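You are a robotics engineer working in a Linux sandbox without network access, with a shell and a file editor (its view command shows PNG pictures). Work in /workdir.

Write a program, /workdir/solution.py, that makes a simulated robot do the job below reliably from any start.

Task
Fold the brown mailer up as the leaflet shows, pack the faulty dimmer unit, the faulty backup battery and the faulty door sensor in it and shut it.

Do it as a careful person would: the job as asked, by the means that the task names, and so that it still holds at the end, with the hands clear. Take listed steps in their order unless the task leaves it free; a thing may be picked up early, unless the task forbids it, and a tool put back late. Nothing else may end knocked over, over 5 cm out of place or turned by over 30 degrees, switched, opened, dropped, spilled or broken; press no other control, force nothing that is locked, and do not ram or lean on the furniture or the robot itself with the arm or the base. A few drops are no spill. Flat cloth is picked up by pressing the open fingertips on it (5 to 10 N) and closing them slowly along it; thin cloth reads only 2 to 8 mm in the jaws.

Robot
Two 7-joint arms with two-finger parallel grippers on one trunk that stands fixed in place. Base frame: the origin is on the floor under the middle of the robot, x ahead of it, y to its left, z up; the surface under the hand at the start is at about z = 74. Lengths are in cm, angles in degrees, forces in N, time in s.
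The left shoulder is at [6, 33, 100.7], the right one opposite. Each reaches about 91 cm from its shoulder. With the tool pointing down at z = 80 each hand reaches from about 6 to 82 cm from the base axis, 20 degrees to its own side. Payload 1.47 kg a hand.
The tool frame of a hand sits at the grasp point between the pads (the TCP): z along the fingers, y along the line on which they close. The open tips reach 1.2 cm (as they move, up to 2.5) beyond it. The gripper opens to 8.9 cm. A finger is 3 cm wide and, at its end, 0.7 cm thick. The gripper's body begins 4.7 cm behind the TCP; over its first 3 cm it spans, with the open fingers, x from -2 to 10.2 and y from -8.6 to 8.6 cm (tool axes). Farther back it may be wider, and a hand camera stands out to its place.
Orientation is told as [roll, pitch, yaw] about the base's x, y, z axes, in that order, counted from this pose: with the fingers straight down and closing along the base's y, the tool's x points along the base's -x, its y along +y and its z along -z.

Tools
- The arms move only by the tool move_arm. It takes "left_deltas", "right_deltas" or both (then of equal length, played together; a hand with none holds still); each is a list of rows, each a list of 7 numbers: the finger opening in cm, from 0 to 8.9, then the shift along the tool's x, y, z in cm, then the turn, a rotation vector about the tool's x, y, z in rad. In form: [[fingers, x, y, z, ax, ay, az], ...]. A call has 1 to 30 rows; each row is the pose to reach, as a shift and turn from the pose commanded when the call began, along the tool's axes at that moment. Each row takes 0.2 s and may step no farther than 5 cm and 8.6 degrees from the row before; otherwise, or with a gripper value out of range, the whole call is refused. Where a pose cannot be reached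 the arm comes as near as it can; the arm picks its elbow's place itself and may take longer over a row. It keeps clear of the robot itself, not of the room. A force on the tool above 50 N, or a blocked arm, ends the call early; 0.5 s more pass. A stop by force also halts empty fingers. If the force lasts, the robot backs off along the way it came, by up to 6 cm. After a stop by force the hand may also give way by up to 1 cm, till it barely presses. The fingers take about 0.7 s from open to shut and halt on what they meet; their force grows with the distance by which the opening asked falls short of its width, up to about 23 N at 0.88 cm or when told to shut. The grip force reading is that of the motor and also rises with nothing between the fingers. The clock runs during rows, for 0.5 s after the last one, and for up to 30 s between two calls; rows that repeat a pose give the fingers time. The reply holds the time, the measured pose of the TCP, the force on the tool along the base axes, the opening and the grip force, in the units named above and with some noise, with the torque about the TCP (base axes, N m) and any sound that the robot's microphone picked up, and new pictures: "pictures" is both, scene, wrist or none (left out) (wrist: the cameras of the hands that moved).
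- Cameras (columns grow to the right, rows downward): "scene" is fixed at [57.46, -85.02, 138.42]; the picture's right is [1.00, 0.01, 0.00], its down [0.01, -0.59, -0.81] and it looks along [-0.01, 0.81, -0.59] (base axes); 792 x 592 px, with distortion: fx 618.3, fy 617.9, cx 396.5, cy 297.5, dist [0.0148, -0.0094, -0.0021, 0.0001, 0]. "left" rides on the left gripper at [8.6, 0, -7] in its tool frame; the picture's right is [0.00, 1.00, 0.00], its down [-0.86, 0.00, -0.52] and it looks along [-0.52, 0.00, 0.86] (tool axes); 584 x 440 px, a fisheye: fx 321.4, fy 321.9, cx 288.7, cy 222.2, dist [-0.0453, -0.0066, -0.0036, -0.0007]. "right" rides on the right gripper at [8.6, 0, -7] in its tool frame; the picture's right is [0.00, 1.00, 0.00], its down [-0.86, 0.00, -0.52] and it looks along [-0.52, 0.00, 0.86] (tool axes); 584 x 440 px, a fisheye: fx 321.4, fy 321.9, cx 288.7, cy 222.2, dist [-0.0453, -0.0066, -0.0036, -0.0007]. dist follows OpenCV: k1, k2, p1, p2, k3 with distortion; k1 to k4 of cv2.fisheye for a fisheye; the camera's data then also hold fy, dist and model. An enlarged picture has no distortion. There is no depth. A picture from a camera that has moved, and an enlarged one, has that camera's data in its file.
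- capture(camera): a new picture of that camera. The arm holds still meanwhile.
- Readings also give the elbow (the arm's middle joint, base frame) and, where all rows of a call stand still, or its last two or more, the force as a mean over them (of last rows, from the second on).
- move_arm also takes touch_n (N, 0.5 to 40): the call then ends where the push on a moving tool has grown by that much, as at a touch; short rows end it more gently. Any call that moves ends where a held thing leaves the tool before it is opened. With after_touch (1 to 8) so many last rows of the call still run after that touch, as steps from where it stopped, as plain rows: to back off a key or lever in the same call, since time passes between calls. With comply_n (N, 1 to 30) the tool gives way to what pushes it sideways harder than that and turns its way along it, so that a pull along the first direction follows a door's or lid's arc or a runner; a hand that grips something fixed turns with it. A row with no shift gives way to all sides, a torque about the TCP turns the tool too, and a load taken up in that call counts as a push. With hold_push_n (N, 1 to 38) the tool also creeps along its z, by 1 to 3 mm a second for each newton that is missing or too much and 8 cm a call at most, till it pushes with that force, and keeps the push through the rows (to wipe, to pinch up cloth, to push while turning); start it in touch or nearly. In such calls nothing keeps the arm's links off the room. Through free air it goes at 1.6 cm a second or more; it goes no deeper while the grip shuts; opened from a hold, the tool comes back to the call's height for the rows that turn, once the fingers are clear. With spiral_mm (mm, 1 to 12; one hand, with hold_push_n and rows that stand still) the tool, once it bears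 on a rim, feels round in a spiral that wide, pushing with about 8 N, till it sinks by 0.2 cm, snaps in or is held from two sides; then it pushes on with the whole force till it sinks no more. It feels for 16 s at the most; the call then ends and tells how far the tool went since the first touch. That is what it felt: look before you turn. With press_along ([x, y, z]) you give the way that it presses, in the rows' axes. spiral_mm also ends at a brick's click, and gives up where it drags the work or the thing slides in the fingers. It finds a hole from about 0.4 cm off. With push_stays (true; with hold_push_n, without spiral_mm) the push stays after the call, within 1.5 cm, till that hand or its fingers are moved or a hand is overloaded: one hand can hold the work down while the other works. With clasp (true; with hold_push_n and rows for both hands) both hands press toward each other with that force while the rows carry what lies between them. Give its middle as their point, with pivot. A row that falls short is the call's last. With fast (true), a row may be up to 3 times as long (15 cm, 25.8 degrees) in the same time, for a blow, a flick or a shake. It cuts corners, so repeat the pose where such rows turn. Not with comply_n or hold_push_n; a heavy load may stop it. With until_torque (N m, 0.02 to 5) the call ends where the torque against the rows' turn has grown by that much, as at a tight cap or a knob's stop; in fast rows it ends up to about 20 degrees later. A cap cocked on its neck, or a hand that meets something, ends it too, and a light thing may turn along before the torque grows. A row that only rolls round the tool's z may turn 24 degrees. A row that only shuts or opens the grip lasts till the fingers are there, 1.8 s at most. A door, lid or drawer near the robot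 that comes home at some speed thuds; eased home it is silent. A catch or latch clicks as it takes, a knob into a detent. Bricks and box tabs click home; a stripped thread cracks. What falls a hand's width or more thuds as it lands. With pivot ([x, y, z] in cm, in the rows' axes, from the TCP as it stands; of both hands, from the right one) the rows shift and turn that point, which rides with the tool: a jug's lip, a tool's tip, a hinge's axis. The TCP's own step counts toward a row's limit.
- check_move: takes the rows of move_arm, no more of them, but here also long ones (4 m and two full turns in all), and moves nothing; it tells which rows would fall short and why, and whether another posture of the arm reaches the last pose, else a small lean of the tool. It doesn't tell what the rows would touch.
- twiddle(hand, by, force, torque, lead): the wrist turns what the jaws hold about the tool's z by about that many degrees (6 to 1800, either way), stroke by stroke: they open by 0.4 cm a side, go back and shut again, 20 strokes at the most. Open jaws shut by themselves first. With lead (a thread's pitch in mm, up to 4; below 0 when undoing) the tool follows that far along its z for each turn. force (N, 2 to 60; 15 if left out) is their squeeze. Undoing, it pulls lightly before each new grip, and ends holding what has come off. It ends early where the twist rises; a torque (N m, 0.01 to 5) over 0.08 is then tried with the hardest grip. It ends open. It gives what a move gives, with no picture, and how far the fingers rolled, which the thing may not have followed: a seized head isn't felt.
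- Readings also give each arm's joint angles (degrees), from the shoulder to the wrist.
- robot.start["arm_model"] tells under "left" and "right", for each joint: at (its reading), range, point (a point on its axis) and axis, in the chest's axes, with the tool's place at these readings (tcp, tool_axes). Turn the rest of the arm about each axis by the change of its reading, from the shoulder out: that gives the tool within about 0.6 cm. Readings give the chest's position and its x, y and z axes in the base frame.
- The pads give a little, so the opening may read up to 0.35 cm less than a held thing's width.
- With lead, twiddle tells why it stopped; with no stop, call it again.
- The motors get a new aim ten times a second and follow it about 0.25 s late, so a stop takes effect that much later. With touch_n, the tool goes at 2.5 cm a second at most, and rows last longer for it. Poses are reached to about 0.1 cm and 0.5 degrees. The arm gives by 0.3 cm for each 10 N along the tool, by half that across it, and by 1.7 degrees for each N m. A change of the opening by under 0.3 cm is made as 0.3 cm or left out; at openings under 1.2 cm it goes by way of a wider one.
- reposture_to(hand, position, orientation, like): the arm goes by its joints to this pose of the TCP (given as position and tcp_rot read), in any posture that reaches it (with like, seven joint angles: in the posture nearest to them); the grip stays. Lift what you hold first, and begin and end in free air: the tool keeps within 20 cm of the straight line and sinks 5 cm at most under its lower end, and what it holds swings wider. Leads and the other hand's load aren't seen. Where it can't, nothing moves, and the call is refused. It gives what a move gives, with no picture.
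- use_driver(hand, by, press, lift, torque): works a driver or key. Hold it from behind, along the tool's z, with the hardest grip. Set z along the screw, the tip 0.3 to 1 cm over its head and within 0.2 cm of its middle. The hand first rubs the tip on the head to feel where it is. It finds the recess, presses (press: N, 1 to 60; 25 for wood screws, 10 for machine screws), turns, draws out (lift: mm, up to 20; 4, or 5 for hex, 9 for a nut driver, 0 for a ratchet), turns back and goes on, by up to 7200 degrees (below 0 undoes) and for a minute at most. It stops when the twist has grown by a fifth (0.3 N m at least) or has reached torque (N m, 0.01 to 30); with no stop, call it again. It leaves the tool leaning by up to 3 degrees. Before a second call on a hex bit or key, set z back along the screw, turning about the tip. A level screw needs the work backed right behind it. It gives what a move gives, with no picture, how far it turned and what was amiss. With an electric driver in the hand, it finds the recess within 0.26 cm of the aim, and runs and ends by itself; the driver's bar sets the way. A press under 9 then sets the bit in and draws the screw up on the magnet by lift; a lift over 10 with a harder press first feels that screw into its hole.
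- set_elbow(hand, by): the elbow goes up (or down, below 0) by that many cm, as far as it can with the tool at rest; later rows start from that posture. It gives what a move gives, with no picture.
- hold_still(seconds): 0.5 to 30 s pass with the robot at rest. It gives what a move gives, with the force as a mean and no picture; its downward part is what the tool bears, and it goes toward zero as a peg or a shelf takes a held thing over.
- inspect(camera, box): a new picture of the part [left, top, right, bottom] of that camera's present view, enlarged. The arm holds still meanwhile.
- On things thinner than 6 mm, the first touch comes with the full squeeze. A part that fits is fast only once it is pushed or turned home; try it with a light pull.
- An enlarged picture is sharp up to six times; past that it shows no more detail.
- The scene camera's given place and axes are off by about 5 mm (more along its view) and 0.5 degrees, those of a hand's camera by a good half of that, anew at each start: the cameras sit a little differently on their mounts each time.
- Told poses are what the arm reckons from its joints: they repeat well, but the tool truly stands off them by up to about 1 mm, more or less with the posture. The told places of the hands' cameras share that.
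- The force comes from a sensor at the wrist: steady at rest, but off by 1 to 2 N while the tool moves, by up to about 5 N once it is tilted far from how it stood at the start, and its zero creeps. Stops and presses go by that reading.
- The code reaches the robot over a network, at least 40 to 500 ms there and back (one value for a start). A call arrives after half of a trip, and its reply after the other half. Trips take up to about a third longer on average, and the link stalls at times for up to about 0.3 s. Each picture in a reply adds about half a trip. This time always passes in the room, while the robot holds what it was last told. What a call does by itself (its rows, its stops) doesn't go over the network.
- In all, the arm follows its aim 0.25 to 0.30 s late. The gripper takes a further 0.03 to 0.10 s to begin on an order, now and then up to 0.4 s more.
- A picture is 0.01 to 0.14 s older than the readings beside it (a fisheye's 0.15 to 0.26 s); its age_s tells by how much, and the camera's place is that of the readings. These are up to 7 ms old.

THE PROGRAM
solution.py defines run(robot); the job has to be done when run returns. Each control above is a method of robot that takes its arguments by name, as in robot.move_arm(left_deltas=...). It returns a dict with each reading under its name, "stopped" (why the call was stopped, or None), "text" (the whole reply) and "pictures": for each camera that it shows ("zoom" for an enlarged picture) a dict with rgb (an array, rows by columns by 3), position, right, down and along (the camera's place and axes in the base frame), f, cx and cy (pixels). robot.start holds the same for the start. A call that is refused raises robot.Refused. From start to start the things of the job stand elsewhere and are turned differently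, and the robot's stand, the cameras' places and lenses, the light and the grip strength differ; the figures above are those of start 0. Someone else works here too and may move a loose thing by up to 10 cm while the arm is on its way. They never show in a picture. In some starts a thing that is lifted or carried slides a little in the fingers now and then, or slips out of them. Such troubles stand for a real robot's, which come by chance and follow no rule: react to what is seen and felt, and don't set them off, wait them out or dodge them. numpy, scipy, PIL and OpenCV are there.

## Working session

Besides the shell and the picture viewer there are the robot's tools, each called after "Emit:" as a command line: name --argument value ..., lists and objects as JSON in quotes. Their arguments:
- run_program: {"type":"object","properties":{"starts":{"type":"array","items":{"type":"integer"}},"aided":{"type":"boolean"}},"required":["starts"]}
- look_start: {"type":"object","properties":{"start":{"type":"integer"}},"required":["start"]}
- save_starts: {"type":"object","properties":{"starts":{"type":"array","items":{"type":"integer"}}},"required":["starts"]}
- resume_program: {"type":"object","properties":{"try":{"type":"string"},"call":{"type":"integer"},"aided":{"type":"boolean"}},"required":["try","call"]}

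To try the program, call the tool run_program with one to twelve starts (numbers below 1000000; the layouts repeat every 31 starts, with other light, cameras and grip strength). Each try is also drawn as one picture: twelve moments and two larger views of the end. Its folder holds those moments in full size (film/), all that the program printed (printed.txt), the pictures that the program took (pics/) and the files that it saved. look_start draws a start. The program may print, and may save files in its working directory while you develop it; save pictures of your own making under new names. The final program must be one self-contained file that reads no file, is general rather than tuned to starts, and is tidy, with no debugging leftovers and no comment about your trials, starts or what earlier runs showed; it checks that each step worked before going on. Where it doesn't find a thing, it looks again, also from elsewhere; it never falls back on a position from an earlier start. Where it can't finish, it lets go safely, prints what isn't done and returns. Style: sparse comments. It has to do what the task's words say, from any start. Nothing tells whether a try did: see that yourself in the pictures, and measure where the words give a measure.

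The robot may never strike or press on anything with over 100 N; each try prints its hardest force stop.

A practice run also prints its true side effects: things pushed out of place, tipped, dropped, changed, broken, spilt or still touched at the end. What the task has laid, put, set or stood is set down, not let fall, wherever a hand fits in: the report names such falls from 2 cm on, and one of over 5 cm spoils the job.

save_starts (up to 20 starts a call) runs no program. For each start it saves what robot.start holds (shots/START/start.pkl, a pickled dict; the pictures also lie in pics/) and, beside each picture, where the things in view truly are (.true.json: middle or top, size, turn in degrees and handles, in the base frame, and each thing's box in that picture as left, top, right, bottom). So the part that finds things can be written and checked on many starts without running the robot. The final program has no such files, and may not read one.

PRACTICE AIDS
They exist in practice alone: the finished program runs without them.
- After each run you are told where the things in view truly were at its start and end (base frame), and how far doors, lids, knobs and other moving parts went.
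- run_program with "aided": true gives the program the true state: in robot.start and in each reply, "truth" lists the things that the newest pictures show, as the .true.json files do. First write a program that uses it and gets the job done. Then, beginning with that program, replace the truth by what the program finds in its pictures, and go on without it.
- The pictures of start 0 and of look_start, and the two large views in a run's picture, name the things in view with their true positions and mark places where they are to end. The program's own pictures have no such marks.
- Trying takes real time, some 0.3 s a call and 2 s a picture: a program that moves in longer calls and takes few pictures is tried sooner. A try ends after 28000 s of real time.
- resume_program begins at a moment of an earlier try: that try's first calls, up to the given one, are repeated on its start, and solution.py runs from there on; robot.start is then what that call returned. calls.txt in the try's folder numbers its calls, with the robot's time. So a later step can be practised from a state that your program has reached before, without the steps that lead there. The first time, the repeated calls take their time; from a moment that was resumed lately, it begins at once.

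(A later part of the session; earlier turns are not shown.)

View /workdir/v/m0.png

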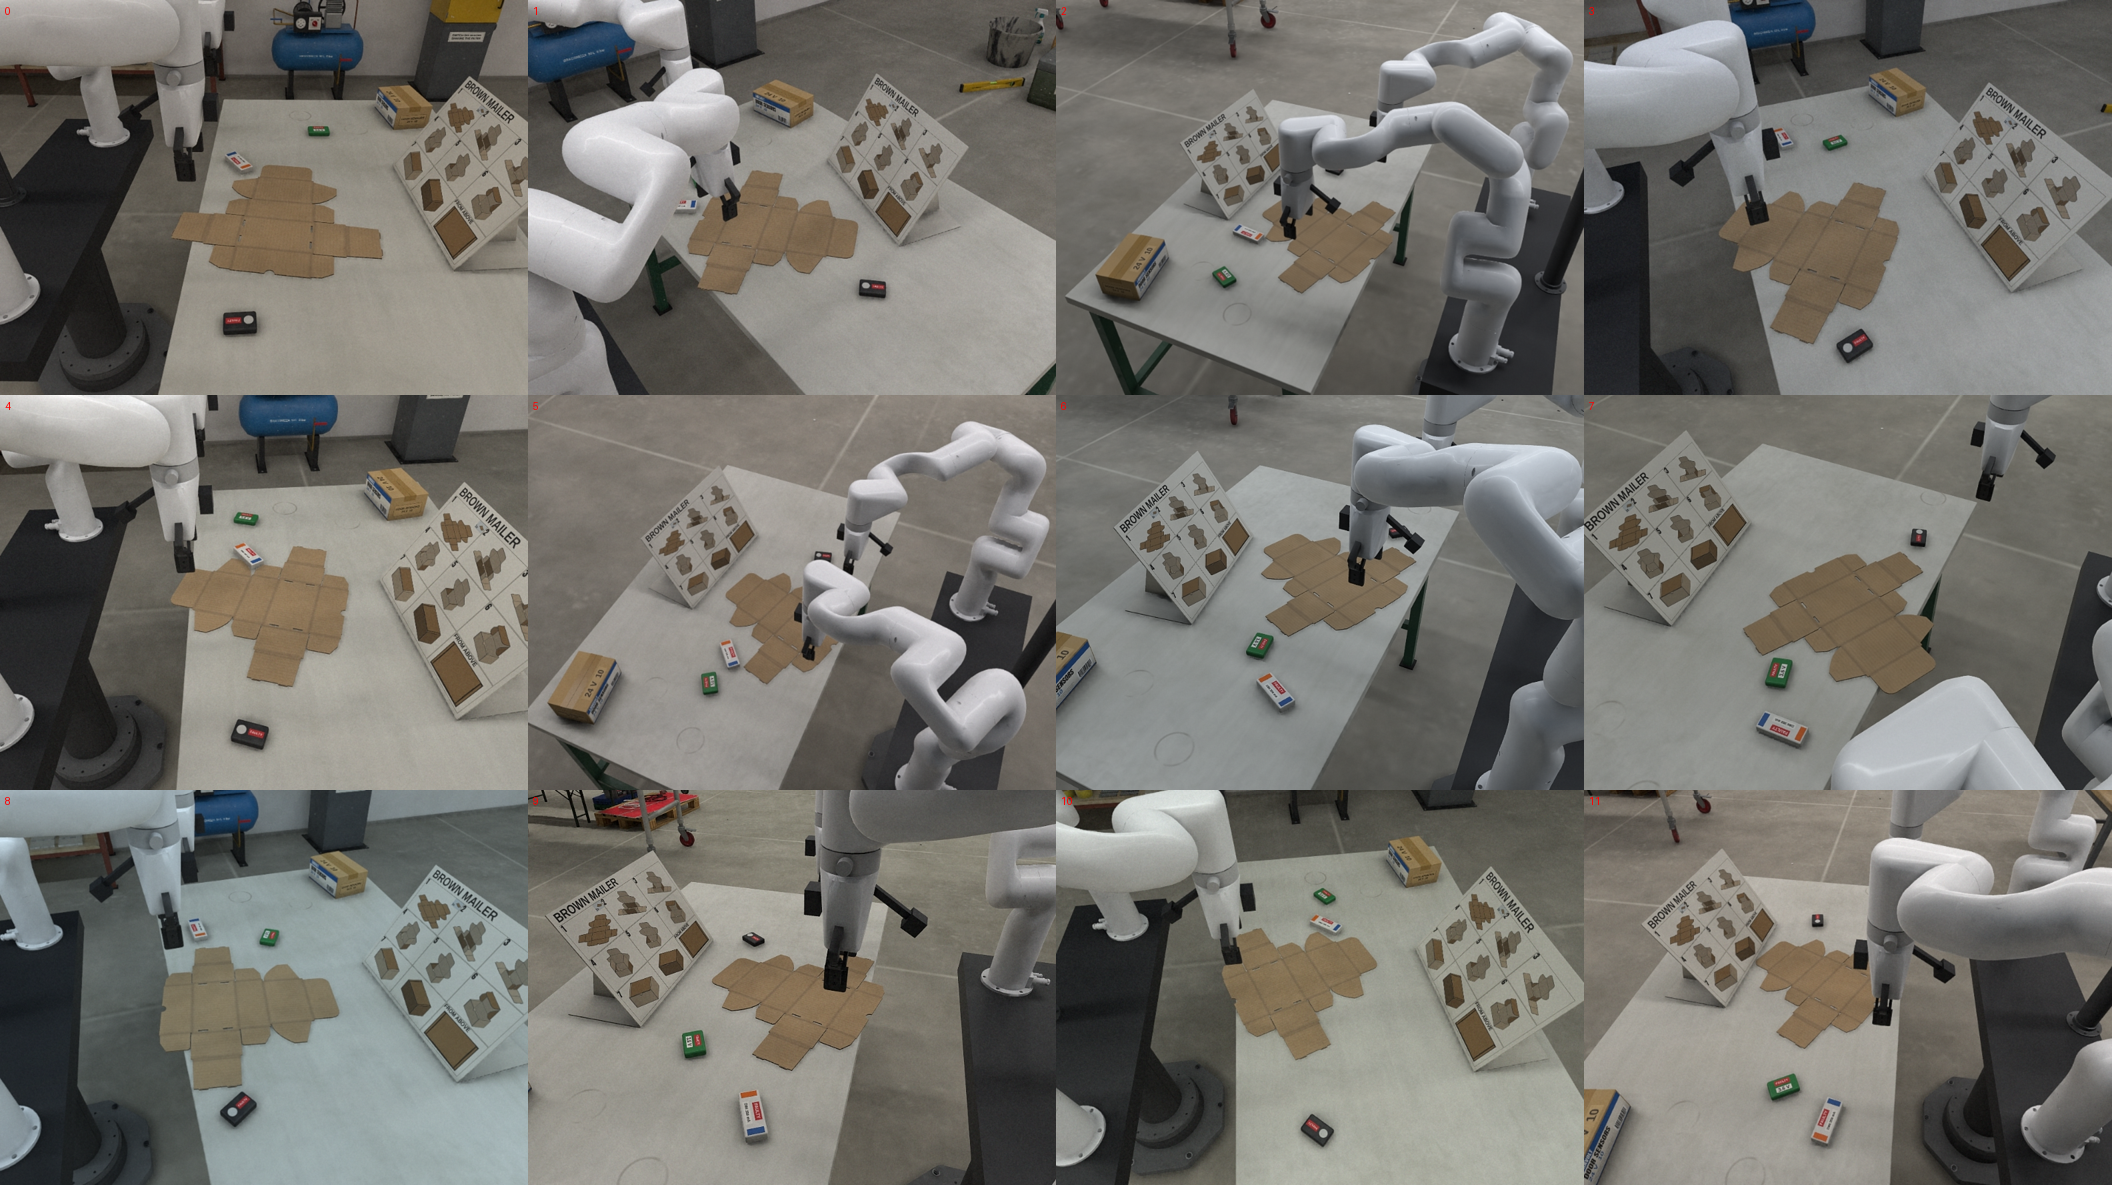

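```bash
cd /workdir; python3 - <<'E'
import json
T={}
for s in [0]:
    for c in ['scene','left','right']:
        for t in json.load(open(f'shots/{s}/pics/000_{c}.true.json'))['things']: T[t['name']]=t
for n,t in T.items(): print(t)
import numpy as np
acc={}
for s in range(31):
    T={}
    for c in ['scene','left','right']:
        for t in json.load(open(f'shots/{s}/pics/000_{c}.true.json'))['things']: T[t['name']]=t
    m=T['brown mailer']; a=np.radians(m['yaw']); R=np.array([[np.cos(a),-np.sin(a),0],[np.sin(a),np.cos(a),0],[0,0,1]])
    for n,t in T.items():
        if 'mailer' in n:
            for k in ['centre','pivot','top']:
                if k in t: acc.setdefault((n,k),[]).append(R.T@(np.array(t[k])-m['centre']))
            if 'handles' in t: acc.setdefault((n,'h'),[]).append(R.T@(np.array(t['handles'][0])-m['centre']))
            if 'axis' in t: acc.setdefault((n,'axis'),[]).append(R.T@(np.array(t['axis'])))
for k in sorted(acc): print(k,len(acc[k]),np.mean(acc[k],0).round(2),np.std(acc[k],0).round(2))
E
cat > solution.py <<'E'
def run(robot):
    robot.inspect(camera='scene', box=[570,100,792,400])
    robot.inspect(camera='scene', box=[640,110,792,250])
    robot.inspect(camera='scene', box=[580,200,740,330])
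    robot.inspect(camera='scene', box=[240,230,600,440])
E
```

```text
{'name': 'brown mailer', 'centre': [59.4, -13.0, 74.1], 'size': [17.6, 10.8, 0.3], 'yaw': -7.0, 'tilt': 0, 'foot_top_z': [74.0, 74.3], 'box': [311, 182, 421, 302]}
{'name': 'faulty dimmer unit', 'centre': [48.8, 17.3, 74.9], 'size': [10.0, 4.0, 1.8], 'yaw': 123.0, 'tilt': 0, 'foot_top_z': [74.0, 75.8], 'box': [524, 153, 574, 215]}
{'name': 'brown mailer inside', 'top': [59.5, -12.6, 74.3], 'size': [13.2, 8.1], 'yaw': -7.0}
{'name': 'faulty backup battery', 'centre': [74.1, 37.5, 74.8], 'size': [7.0, 4.6, 1.7], 'yaw': 1.0, 'tilt': 0, 'foot_top_z': [74.0, 75.7], 'box': [547, 280, 572, 311]}
{'name': 'faulty door sensor', 'centre': [52.5, -38.4, 74.8], 'size': [6.2, 4.2, 1.6], 'yaw': -176.0, 'tilt': 0, 'foot_top_z': [74.0, 75.6], 'box': [139, 180, 182, 230]}
{'name': 'brown mailer left front ear', 'centre': [47.5, -20.5, 74.1], 'handles': [[45.8, -19.8, 74.1]], 'moves': 'turns', 'axis': [0.12, 0.99, 0.0], 'pivot': [49.9, -21.0, 74.1], 'now': -0.0, 'shut_open': [90.0, 0.0], 'box': [274, 137, 342, 185]}
{'name': 'brown mailer left outer wall', 'centre': [47.0, -11.4, 74.1], 'moves': 'turns', 'axis': [0.12, 0.99, 0.0], 'pivot': [50.7, -11.9, 74.1], 'now': -0.0, 'shut_open': [90.0, 0.0], 'box': [335, 119, 441, 196]}
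{'name': 'brown mailer left wall top', 'centre': [43.1, -10.9, 74.1], 'moves': 'turns', 'axis': [0.12, 0.99, 0.0], 'pivot': [43.4, -11.0, 74.1], 'now': -0.0, 'shut_open': [90.0, 0.0], 'box': [351, 116, 437, 139]}
{'name': 'brown mailer left inner wall', 'centre': [39.2, -10.4, 74.1], 'handles': [[36.4, -10.1, 74.1]], 'moves': 'turns', 'axis': [0.12, 0.99, 0.0], 'pivot': [42.8, -10.9, 74.1], 'now': -0.0, 'shut_open': [90.0, 0.0], 'box': [348, 50, 456, 135]}
{'name': 'brown mailer front wall', 'centre': [58.3, -21.9, 74.1], 'moves': 'turns', 'axis': [-0.99, 0.12, 0.0], 'pivot': [58.8, -18.3, 74.1], 'now': 0.0, 'shut_open': [90.0, 0.0], 'box': [262, 177, 337, 294]}
{'name': 'brown mailer left lid wing', 'centre': [51.3, 6.1, 74.1], 'handles': [[48.6, 7.4, 74.1]], 'moves': 'turns', 'axis': [0.12, 0.99, 0.0], 'pivot': [54.0, 5.6, 74.1], 'now': 0.0, 'shut_open': [90.0, 0.0], 'box': [463, 168, 518, 218]}
{'name': 'brown mailer left back ear', 'centre': [49.7, -2.8, 74.1], 'handles': [[47.9, -2.9, 74.1]], 'moves': 'turns', 'axis': [0.12, 0.99, 0.0], 'pivot': [52.1, -2.9, 74.1], 'now': 0.0, 'shut_open': [90.0, 0.0], 'box': [421, 160, 470, 205]}
{'name': 'brown mailer tuck flap', 'centre': [62.7, 13.3, 74.1], 'handles': [[63.0, 15.8, 74.1]], 'moves': 'turns', 'axis': [0.99, -0.12, 0.0], 'pivot': [62.3, 10.0, 74.1], 'now': -0.0, 'shut_open': [90.0, 0.0], 'box': [476, 221, 533, 296]}
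{'name': 'brown mailer back wall', 'centre': [60.6, -4.0, 74.1], 'moves': 'turns', 'axis': [0.99, -0.12, 0.0], 'pivot': [60.1, -7.6, 74.1], 'now': -0.0, 'shut_open': [90.0, 0.0], 'box': [382, 196, 465, 300]}
{'name': 'brown mailer lid', 'centre': [61.7, 4.8, 74.1], 'moves': 'turns', 'axis': [0.99, -0.12, 0.0], 'pivot': [61.0, -0.4, 74.1], 'now': -0.0, 'shut_open': [90.0, 0.0], 'box': [433, 209, 514, 301]}
{'name': 'brown mailer right front ear', 'centre': [69.1, -23.2, 74.1], 'handles': [[71.0, -23.0, 74.1]], 'moves': 'turns', 'axis': [-0.12, -0.99, 0.0], 'pivot': [66.7, -23.1, 74.1], 'now': -0.0, 'shut_open': [90.0, 0.0], 'box': [262, 290, 310, 317]}
('brown mailer', 'centre') 31 [0. 0. 0.] [0. 0. 0.]
('brown mailer back wall', 'axis') 25 [ 1. -0.  0.] [0.   0.01 0.  ]
('brown mailer back wall', 'centre') 25 [-0.    9.07  0.  ] [0.06 0.04 0.  ]
('brown mailer back wall', 'pivot') 25 [0.01 5.42 0.  ] [0.05 0.04 0.  ]
('brown mailer front wall', 'axis') 23 [-1.  0.  0.] [0.   0.01 0.  ]
('brown mailer front wall', 'centre') 23 [-0.01 -9.01  0.  ] [0.06 0.03 0.  ]
('brown mailer front wall', 'pivot') 23 [-0.02 -5.4   0.  ] [0.05 0.04 0.  ]
('brown mailer inside', 'top') 31 [-0.   0.4  0.2] [0.04 0.04 0.  ]
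('brown mailer left back ear', 'axis') 20 [0. 1. 0.] [0.01 0.   0.  ]
('brown mailer left back ear', 'centre') 20 [-10.9    8.91   0.  ] [0.05 0.05 0.  ]
('brown mailer left back ear', 'h') 20 [-12.69   8.53   0.  ] [0.05 0.07 0.  ]
('brown mailer left back ear', 'pivot') 20 [-8.5   9.12  0.  ] [0.06 0.05 0.  ]
('brown mailer left front ear', 'axis') 26 [0. 1. 0.] [0.01 0.   0.  ]
('brown mailer left front ear', 'centre') 26 [-10.91  -8.9    0.  ] [0.05 0.07 0.  ]
('brown mailer left front ear', 'h') 26 [-12.71  -8.51   0.  ] [0.05 0.07 0.  ]
('brown mailer left front ear', 'pivot') 26 [-8.5  -9.12  0.  ] [0.05 0.04 0.  ]
('brown mailer left inner wall', 'axis') 26 [0. 1. 0.] [0.01 0.   0.  ]
('brown mailer left inner wall', 'centre') 26 [-20.41   0.     0.  ] [0.04 0.09 0.  ]
('brown mailer left inner wall', 'h') 26 [-23.25  -0.     0.  ] [0.04 0.1  0.  ]
('brown mailer left inner wall', 'pivot') 26 [-16.81   0.     0.  ] [0.04 0.08 0.  ]
('brown mailer left lid wing', 'axis') 13 [-0.  1.  0.] [0.01 0.   0.  ]
('brown mailer left lid wing', 'centre') 13 [-10.42  17.89   0.  ] [0.08 0.05 0.  ]
('brown mailer left lid wing', 'h') 13 [-13.29  18.84   0.  ] [0.09 0.07 0.  ]
('brown mailer left lid wing', 'pivot') 13 [-7.71 17.77  0.  ] [0.08 0.04 0.  ]
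('brown mailer left outer wall', 'axis') 25 [0. 1. 0.] [0.01 0.   0.  ]
('brown mailer left outer wall', 'centre') 25 [-1.252e+01  1.000e-02  0.000e+00] [0.05 0.08 0.  ]
('brown mailer left outer wall', 'pivot') 25 [-8.84  0.    0.  ] [0.05 0.04 0.  ]
('brown mailer left wall top', 'axis') 25 [0. 1. 0.] [0.01 0.   0.  ]
('brown mailer left wall top', 'centre') 25 [-16.49   0.02   0.  ] [0.04 0.07 0.  ]
('brown mailer left wall top', 'pivot') 25 [-16.13   0.     0.  ] [0.03 0.09 0.  ]
('brown mailer lid', 'axis') 14 [ 1. -0.  0.] [0. 0. 0.]
('brown mailer lid', 'centre') 14 [ 0.02 17.95  0.  ] [0.09 0.04 0.  ]
('brown mailer lid', 'pivot') 14 [ 0.   12.71  0.  ] [0.07 0.04 0.  ]
('brown mailer right back ear', 'axis') 25 [-0. -1.  0.] [0.01 0.   0.  ]
('brown mailer right back ear', 'centre') 25 [10.9  8.9  0. ] [0.06 0.07 0.  ]
('brown mailer right back ear', 'h') 25 [12.69  8.52  0.  ] [0.05 0.09 0.  ]
('brown mailer right back ear', 'pivot') 25 [8.48 9.13 0.  ] [0.06 0.06 0.  ]
('brown mailer right front ear', 'axis') 24 [-0. -1.  0.] [0.01 0.   0.  ]
('brown mailer right front ear', 'centre') 24 [10.89 -8.91  0.  ] [0.06 0.07 0.  ]
('brown mailer right front ear', 'h') 24 [12.68 -8.52  0.  ] [0.06 0.08 0.  ]
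('brown mailer right front ear', 'pivot') 24 [ 8.48 -9.12  0.  ] [0.06 0.07 0.  ]
('brown mailer right inner wall', 'axis') 22 [-0. -1.  0.] [0.01 0.   0.  ]
('brown mailer right inner wall', 'centre') 22 [20.4  0.   0. ] [0.05 0.11 0.  ]
('brown mailer right inner wall', 'h') 22 [23.22  0.    0.  ] [0.05 0.13 0.02]
('brown mailer right inner wall', 'pivot') 22 [ 1.681e+01 -1.000e-02  0.000e+00] [0.04 0.09 0.  ]
('brown mailer right lid wing', 'axis') 14 [-0. -1.  0.] [0.01 0.   0.  ]
('brown mailer right lid wing', 'centre') 14 [10.42 17.87  0.  ] [0.08 0.07 0.  ]
('brown mailer right lid wing', 'h') 14 [13.31 18.8   0.  ] [0.07 0.08 0.  ]
('brown mailer right lid wing', 'pivot') 14 [ 7.71 17.76  0.  ] [0.08 0.07 0.  ]
('brown mailer right outer wall', 'axis') 23 [-0. -1.  0.] [0.01 0.   0.  ]
('brown mailer right outer wall', 'centre') 23 [12.49  0.    0.  ] [0.04 0.08 0.  ]
('brown mailer right outer wall', 'pivot') 23 [8.83 0.01 0.  ] [0.04 0.07 0.  ]
('brown mailer right wall top', 'axis') 22 [-0. -1.  0.] [0.01 0.   0.  ]
('brown mailer right wall top', 'centre') 22 [1.649e+01 1.000e-02 0.000e+00] [0.03 0.11 0.  ]
('brown mailer right wall top', 'pivot') 22 [16.11  0.    0.  ] [0.04 0.11 0.  ]
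('brown mailer tuck flap', 'axis') 11 [ 1. -0.  0.] [0. 0. 0.]
('brown mailer tuck flap', 'centre') 11 [2.000e-02 2.647e+01 0.000e+00] [0.11 0.04 0.  ]
('brown mailer tuck flap', 'h') 11 [ 0.   28.99  0.  ] [0.13 0.05 0.  ]
('brown mailer tuck flap', 'pivot') 11 [ 0.   23.18  0.  ] [0.1  0.03 0.  ]
```

View /workdir/v/m1.png

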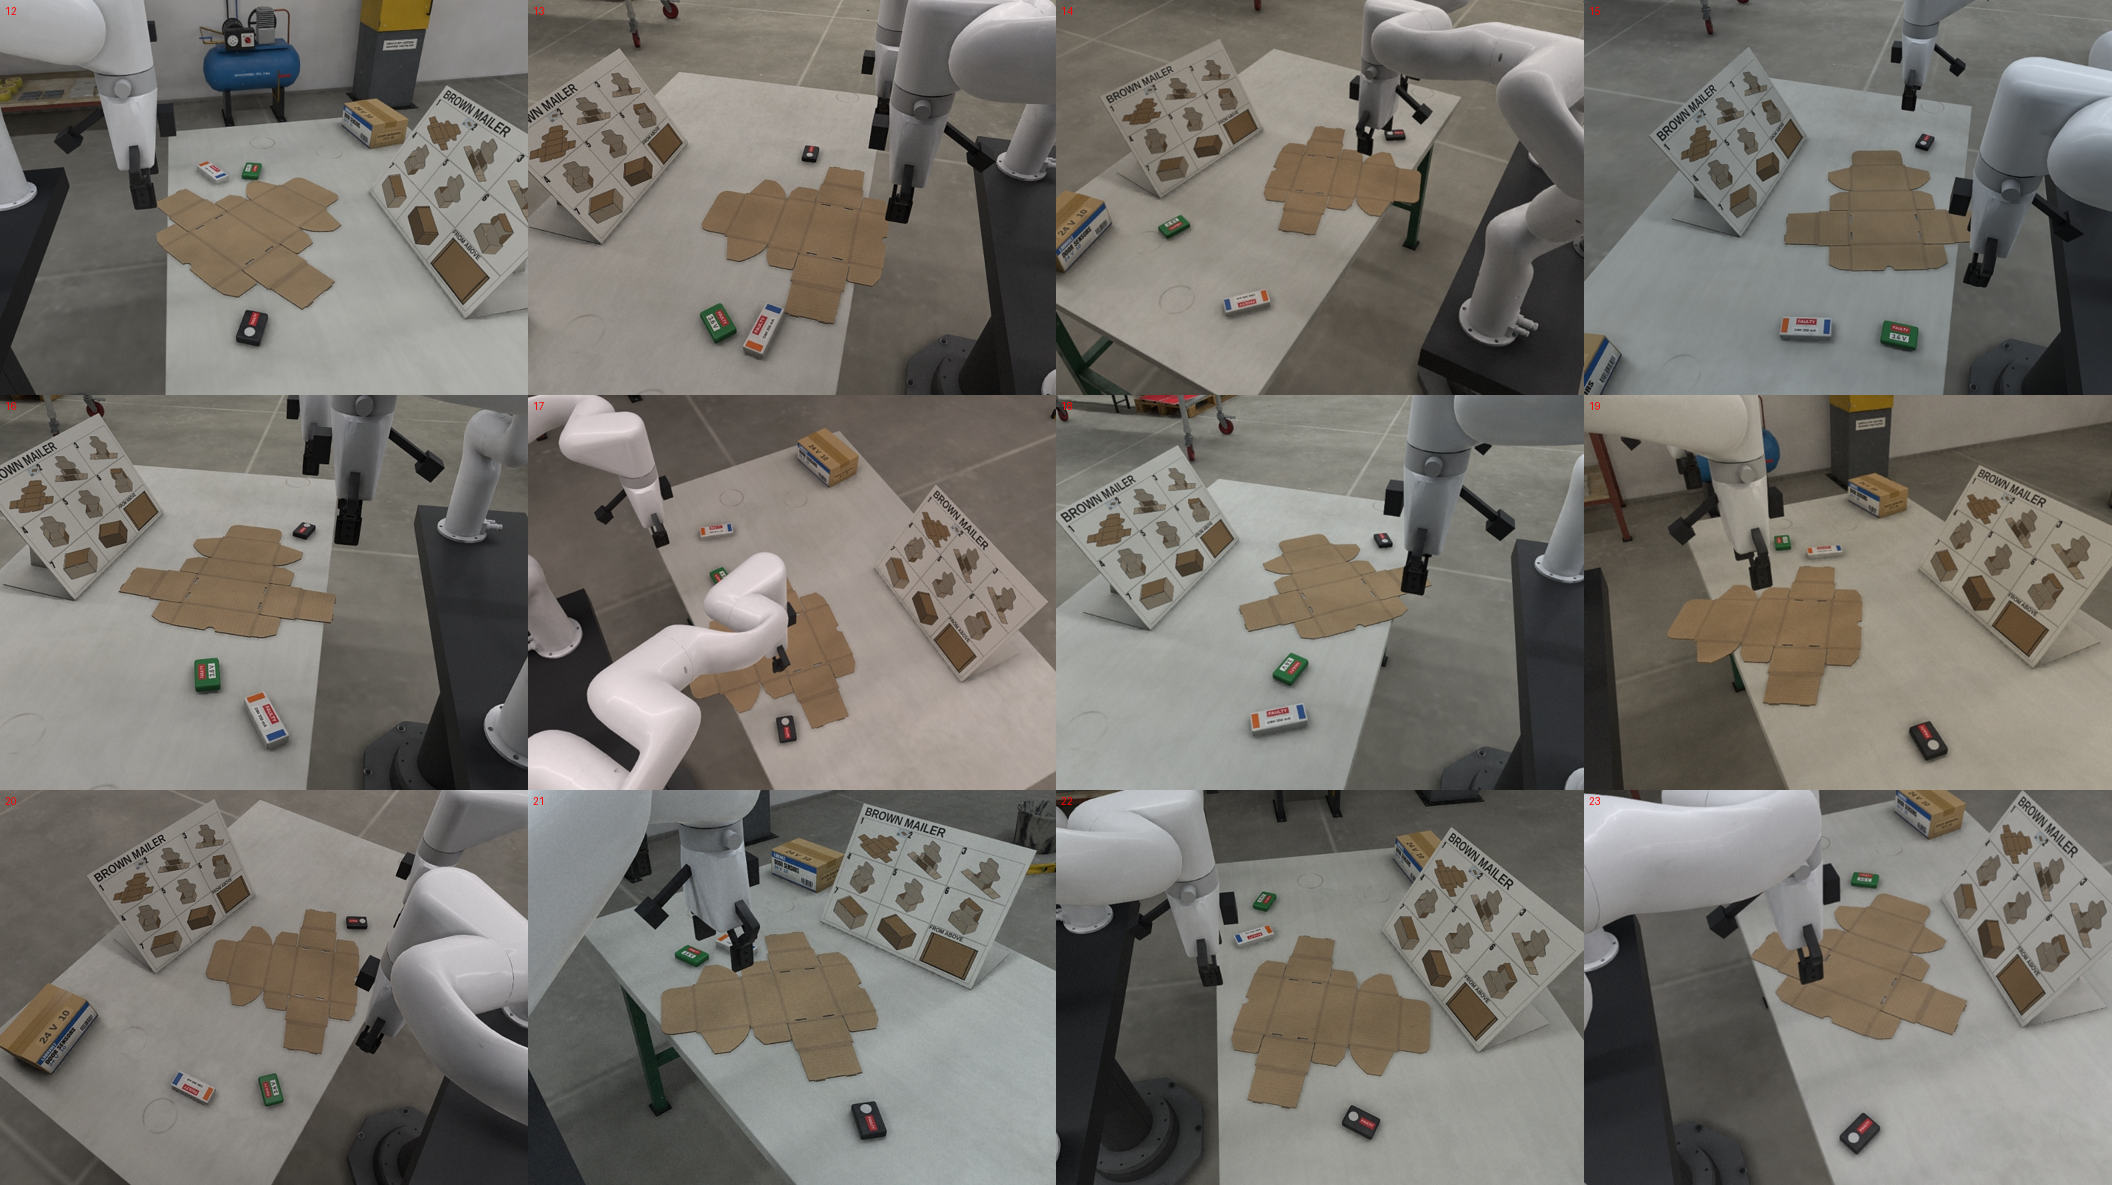

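```bash
cd /workdir; cat > solution.py <<'E'
def run(robot):
    robot.inspect(camera='scene', box=[430,10,780,300])
    robot.inspect(camera='scene', box=[480,50,660,160])
    robot.inspect(camera='scene', box=[600,80,760,180])
    robot.inspect(camera='scene', box=[440,100,620,220])
    robot.inspect(camera='scene', box=[560,140,740,290])
    robot.inspect(camera='scene', box=[440,150,600,250])
    robot.inspect(camera='scene', box=[190,200,540,450])
E
```

```text
(no output)
```

Emit:
run_program --starts '[21]' --aided true

```text
start 21: the program ran to its end; ended at 1 s after 7 calls; force stops 0; side effects: none; picture: runs/003_start21/film.png
truly, at the start (base frame, cm): brown mailer middle [68.6, -2.9, 74.1], turned 64.0 degrees; faulty dimmer unit middle [66.3, 20.1, 74.9], turned -74.0 degrees; brown mailer inside top [68.3, -2.8, 74.3], turned 64.0 degrees; faulty backup battery middle [56.0, 23.2, 74.8], turned -73.0 degrees; faulty door sensor middle [55.6, -34.8, 74.8], turned -118.0 degrees; brown mailer left lid wing middle [48.0, -4.4, 74.1], turned to 0.0 degrees (shut 90.0, open 0.0); brown mailer left back ear middle [55.8, -8.8, 74.1], turned to 0.0 degrees (shut 90.0, open 0.0); brown mailer tuck flap middle [44.9, 8.8, 74.1], turned to -0.0 degrees (shut 90.0, open 0.0); brown mailer left inner wall middle [59.6, -21.2, 74.1], turned to 0.0 degrees (shut 90.0, open 0.0); brown mailer right lid wing middle [57.2, 14.3, 74.1], turned to 0.0 degrees (shut 90.0, open 0.0); brown mailer left wall top middle [61.3, -17.7, 74.1], turned to 0.0 degrees (shut 90.0, open 0.0); brown mailer lid middle [52.5, 5.0, 74.1], turned to -0.0 degrees (shut 90.0, open 0.0); brown mailer left outer wall middle [63.1, -14.1, 74.1], turned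 to -0.0 degrees (shut 90.0, open 0.0); brown mailer back wall middle [60.5, 1.1, 74.1], turned to -0.0 degrees (shut 90.0, open 0.0); brown mailer right back ear middle [65.4, 10.8, 74.1], turned to 0.0 degrees (shut 90.0, open 0.0); brown mailer left front ear middle [71.8, -16.6, 74.1], turned to -0.0 degrees (shut 90.0, open 0.0)
truly, at the end (base frame, cm): brown mailer middle [68.6, -2.9, 74.1], turned 64.0 degrees; faulty dimmer unit middle [66.3, 20.1, 74.9], turned -74.0 degrees; brown mailer inside top [68.3, -2.8, 74.3], turned 64.0 degrees; faulty backup battery middle [56.0, 23.2, 74.8], turned -73.0 degrees; faulty door sensor middle [55.6, -34.8, 74.8], turned -118.0 degrees; brown mailer left lid wing middle [48.0, -4.4, 74.1], turned to 0.0 degrees (shut 90.0, open 0.0); brown mailer left back ear middle [55.8, -8.8, 74.1], turned to 0.0 degrees (shut 90.0, open 0.0); brown mailer tuck flap middle [44.9, 8.8, 74.1], turned to -0.0 degrees (shut 90.0, open 0.0); brown mailer left inner wall middle [59.6, -21.2, 74.1], turned to 0.0 degrees (shut 90.0, open 0.0); brown mailer right lid wing middle [57.2, 14.3, 74.1], turned to 0.0 degrees (shut 90.0, open 0.0); brown mailer left wall top middle [61.3, -17.7, 74.1], turned to 0.0 degrees (shut 90.0, open 0.0); brown mailer lid middle [52.5, 5.0, 74.1], turned to -0.0 degrees (shut 90.0, open 0.0); brown mailer left outer wall middle [63.1, -14.1, 74.1], turned to -0.0 degrees (shut 90.0, open 0.0); brown mailer back wall middle [60.5, 1.1, 74.1], turned to -0.0 degrees (shut 90.0, open 0.0); brown mailer right back ear middle [65.4, 10.8, 74.1], turned to 0.0 degrees (shut 90.0, open 0.0); brown mailer left front ear middle [71.8, -16.6, 74.1], turned to -0.0 degrees (shut 90.0, open 0.0)
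truly, parts that move: brown mailer left lid wing turns from 90 (shut) to 0 (open) degrees: 0 at the start, 0 to 0 on the way, 0 at the end; brown mailer left back ear turns from 90 (shut) to 0 (open) degrees: 0 at the start, 0 to 0 on the way, 0 at the end; brown mailer tuck flap turns from 90 (shut) to 0 (open) degrees: -0 at the start, -0 to -0 on the way, -0 at the end; brown mailer left inner wall turns from 90 (shut) to 0 (open) degrees: 0 at the start, 0 to 0 on the way, 0 at the end; brown mailer right lid wing turns from 90 (shut) to 0 (open) degrees: 0 at the start, 0 to 0 on the way, 0 at the end; brown mailer left wall top turns from 90 (shut) to 0 (open) degrees: 0 at the start, 0 to 0 on the way, 0 at the end; brown mailer lid turns from 90 (shut) to 0 (open) degrees: -0 at the start, -0 to -0 on the way, -0 at the end; brown mailer left outer wall turns from 90 (shut) to 0 (open) degrees: -0 at the start, -0 to -0 on the way, -0 at the end
```

```bash
cd /workdir; ls -R runs/003_start21; cat runs/003_start21/calls.txt; python3 - <<'E'
from PIL import Image
import glob
fs=sorted(glob.glob('runs/003_start21/pics/*zoom*.png'))
print([(f,Image.open(f).size) for f in fs])
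W=Image.new('RGB',(1600,1700))
for i,f in enumerate(fs[:6]):
    W.paste(Image.open(f),((i%2)*800,(i//2)*566))
W.save('v/leaf.png')
E
```

```text
runs/003_start21:
calls.txt
film
film.png
pics
printed.txt
solution.py

runs/003_start21/film:
00_0s.png
01_0s.png
02_0s.png
03_0s.png
04_0s.png
05_0s.png
06_1s.png
07_1s.png
08_1s.png
09_1s.png
10_1s.png
11_1s.png

runs/003_start21/pics:
000_left.json
000_left.png
000_right.json
000_right.png
000_scene.json
000_scene.png
001_zoom.json
001_zoom.png
002_zoom.json
002_zoom.png
003_zoom.json
003_zoom.png
004_zoom.json
004_zoom.png
005_zoom.json
005_zoom.png
006_zoom.json
006_zoom.png
007_zoom.json
007_zoom.png
1 0.1 s inspect
2 0.2 s inspect
3 0.4 s inspect
4 0.6 s inspect
5 0.7 s inspect
6 0.9 s inspect
7 1.1 s inspect
[('runs/003_start21/pics/001_zoom.png', (792, 588)), ('runs/003_start21/pics/002_zoom.png', (792, 588)), ('runs/003_start21/pics/003_zoom.png', (792, 588)), ('runs/003_start21/pics/004_zoom.png', (792, 588)), ('runs/003_start21/pics/005_zoom.png', (792, 588)), ('runs/003_start21/pics/006_zoom.png', (792, 588)), ('runs/003_start21/pics/007_zoom.png', (792, 588))]
```

View /workdir/v/leaf.png

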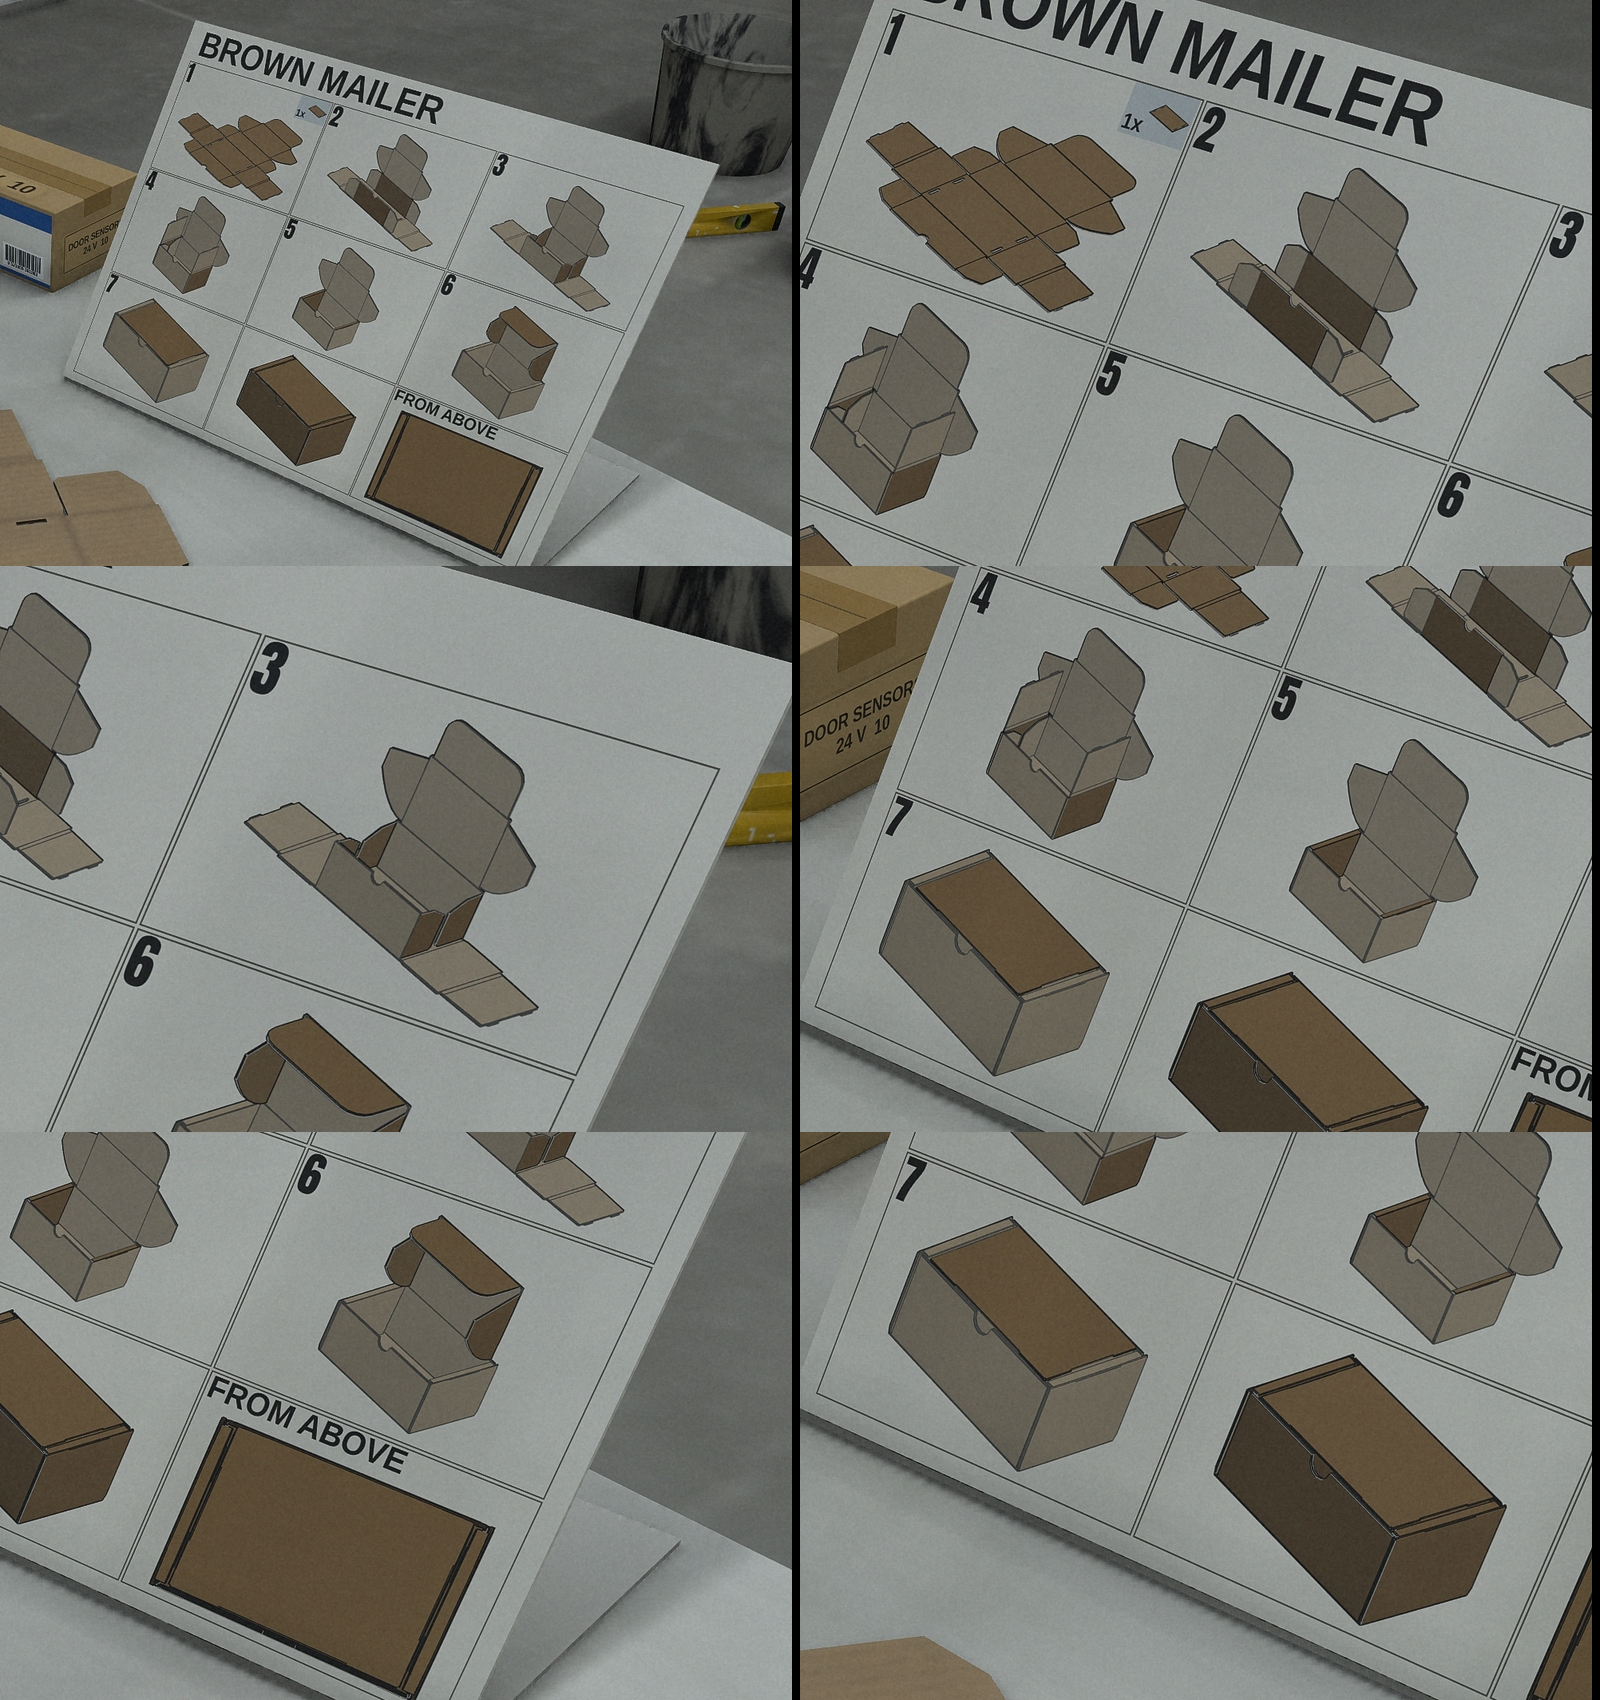

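View /workdir/runs/003_start21/pics/007_zoom.png

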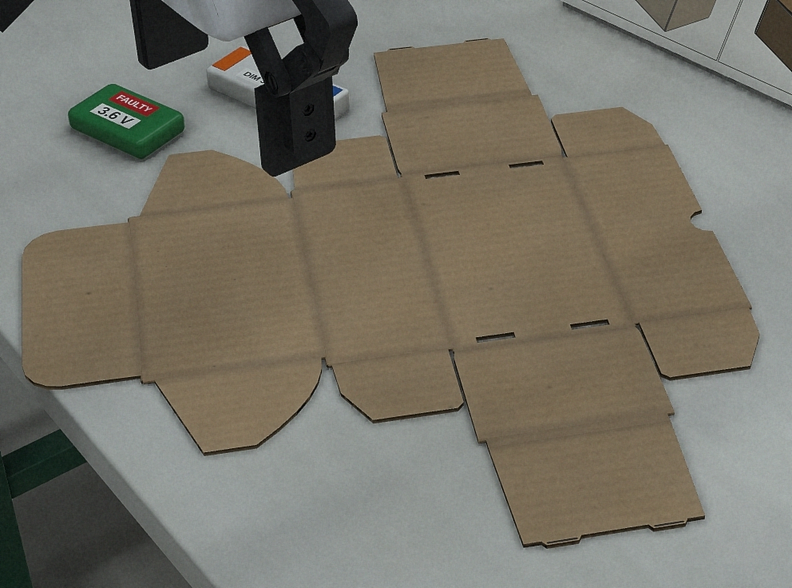

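View /workdir/runs/003_start21/film.png

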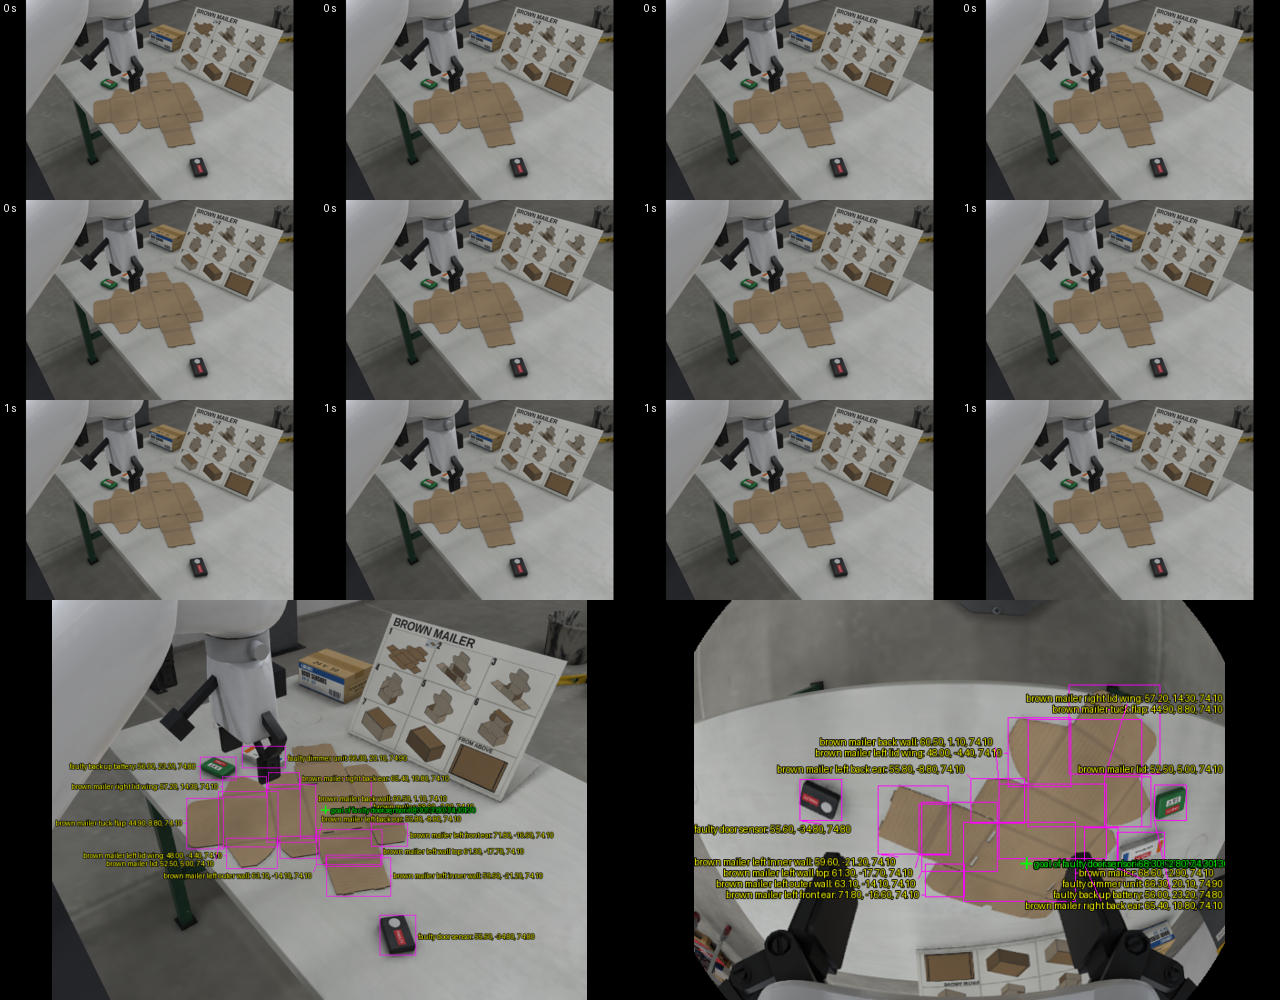

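```bash
mkdir -p /workdir/dev && cd /workdir/dev && cat > cam.py <<'E'
import numpy as np, cv2, json
def load(png):
    p=json.load(open(png[:-4]+'.json'))
    for k in ('position','right','down','along'): p[k]=np.array(p[k],float)
    p['rgb']=cv2.imread(png)[:,:,::-1].copy()
    return p
def project(p,X):
    X=np.asarray(X,float); d=X-p['position']
    x,y,z=d@p['right'],d@p['down'],d@p['along']
    k=p.get('dist'); 
    if p.get('model')=='fisheye':
        r=np.hypot(x,y)+1e-9; t=np.arctan2(r,z); t2=t*t
        s=t*(1+t2*(k[0]+t2*(k[1]+t2*(k[2]+t2*k[3]))))/r
        a,b=x*s,y*s
    else:
        a,b=x/z,y/z
        if k is not None:
            r2=a*a+b*b; s=1+r2*(k[0]+r2*(k[1]+r2*k[4]))
            a,b=a*s+2*k[2]*a*b+k[3]*(r2+2*a*a), b*s+k[2]*(r2+2*b*b)+2*k[3]*a*b
    return np.stack([p['cx']+p['f']*a,p['cy']+p.get('fy',p['f'])*b],-1)
def ortho(p,x0,x1,y0,y1,z,res):
    xs=np.arange(x1,x0,-res); ys=np.arange(y1,y0,-res)
    X,Y=np.meshgrid(xs,ys,indexing='ij')
    uv=project(p,np.stack([X,Y,np.full_like(X,z)],-1)).astype(np.float32)
    return cv2.remap(p['rgb'],uv[...,0],uv[...,1],cv2.INTER_LINEAR)
E
python3 - <<'E'
from cam import *
ims=[]
for s in [0,13,21,7,14,8,2,28]:
    p=load(f'../shots/{s}/pics/000_scene.png')
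    im=ortho(p,20,130,-75,85,74,0.3).copy()
    for x in range(20,131,10):
        r=int((130-x)/0.3); cv2.line(im,(0,r),(15,r),(255,255,0),1); cv2.putText(im,str(x),(16,r+4),0,0.35,(255,255,0))
        cv2.line(im,(0,r),(im.shape[1],r),(255,255,0),1) if x in(40,90) else 0
    for y in range(-70,81,10):
        c=int((85-y)/0.3); cv2.line(im,(c,0),(c,10),(255,255,0),1); cv2.putText(im,str(y),(c-8,22),0,0.35,(255,255,0))
    cv2.putText(im,str(s),(450,350),0,1,(255,0,0),2)
    ims.append(im)
W=np.vstack([np.hstack(ims[i:i+2]) for i in range(0,8,2)])
cv2.imwrite('../v/o.png',W[:,:,::-1])
E
```

```text
(no output)
```

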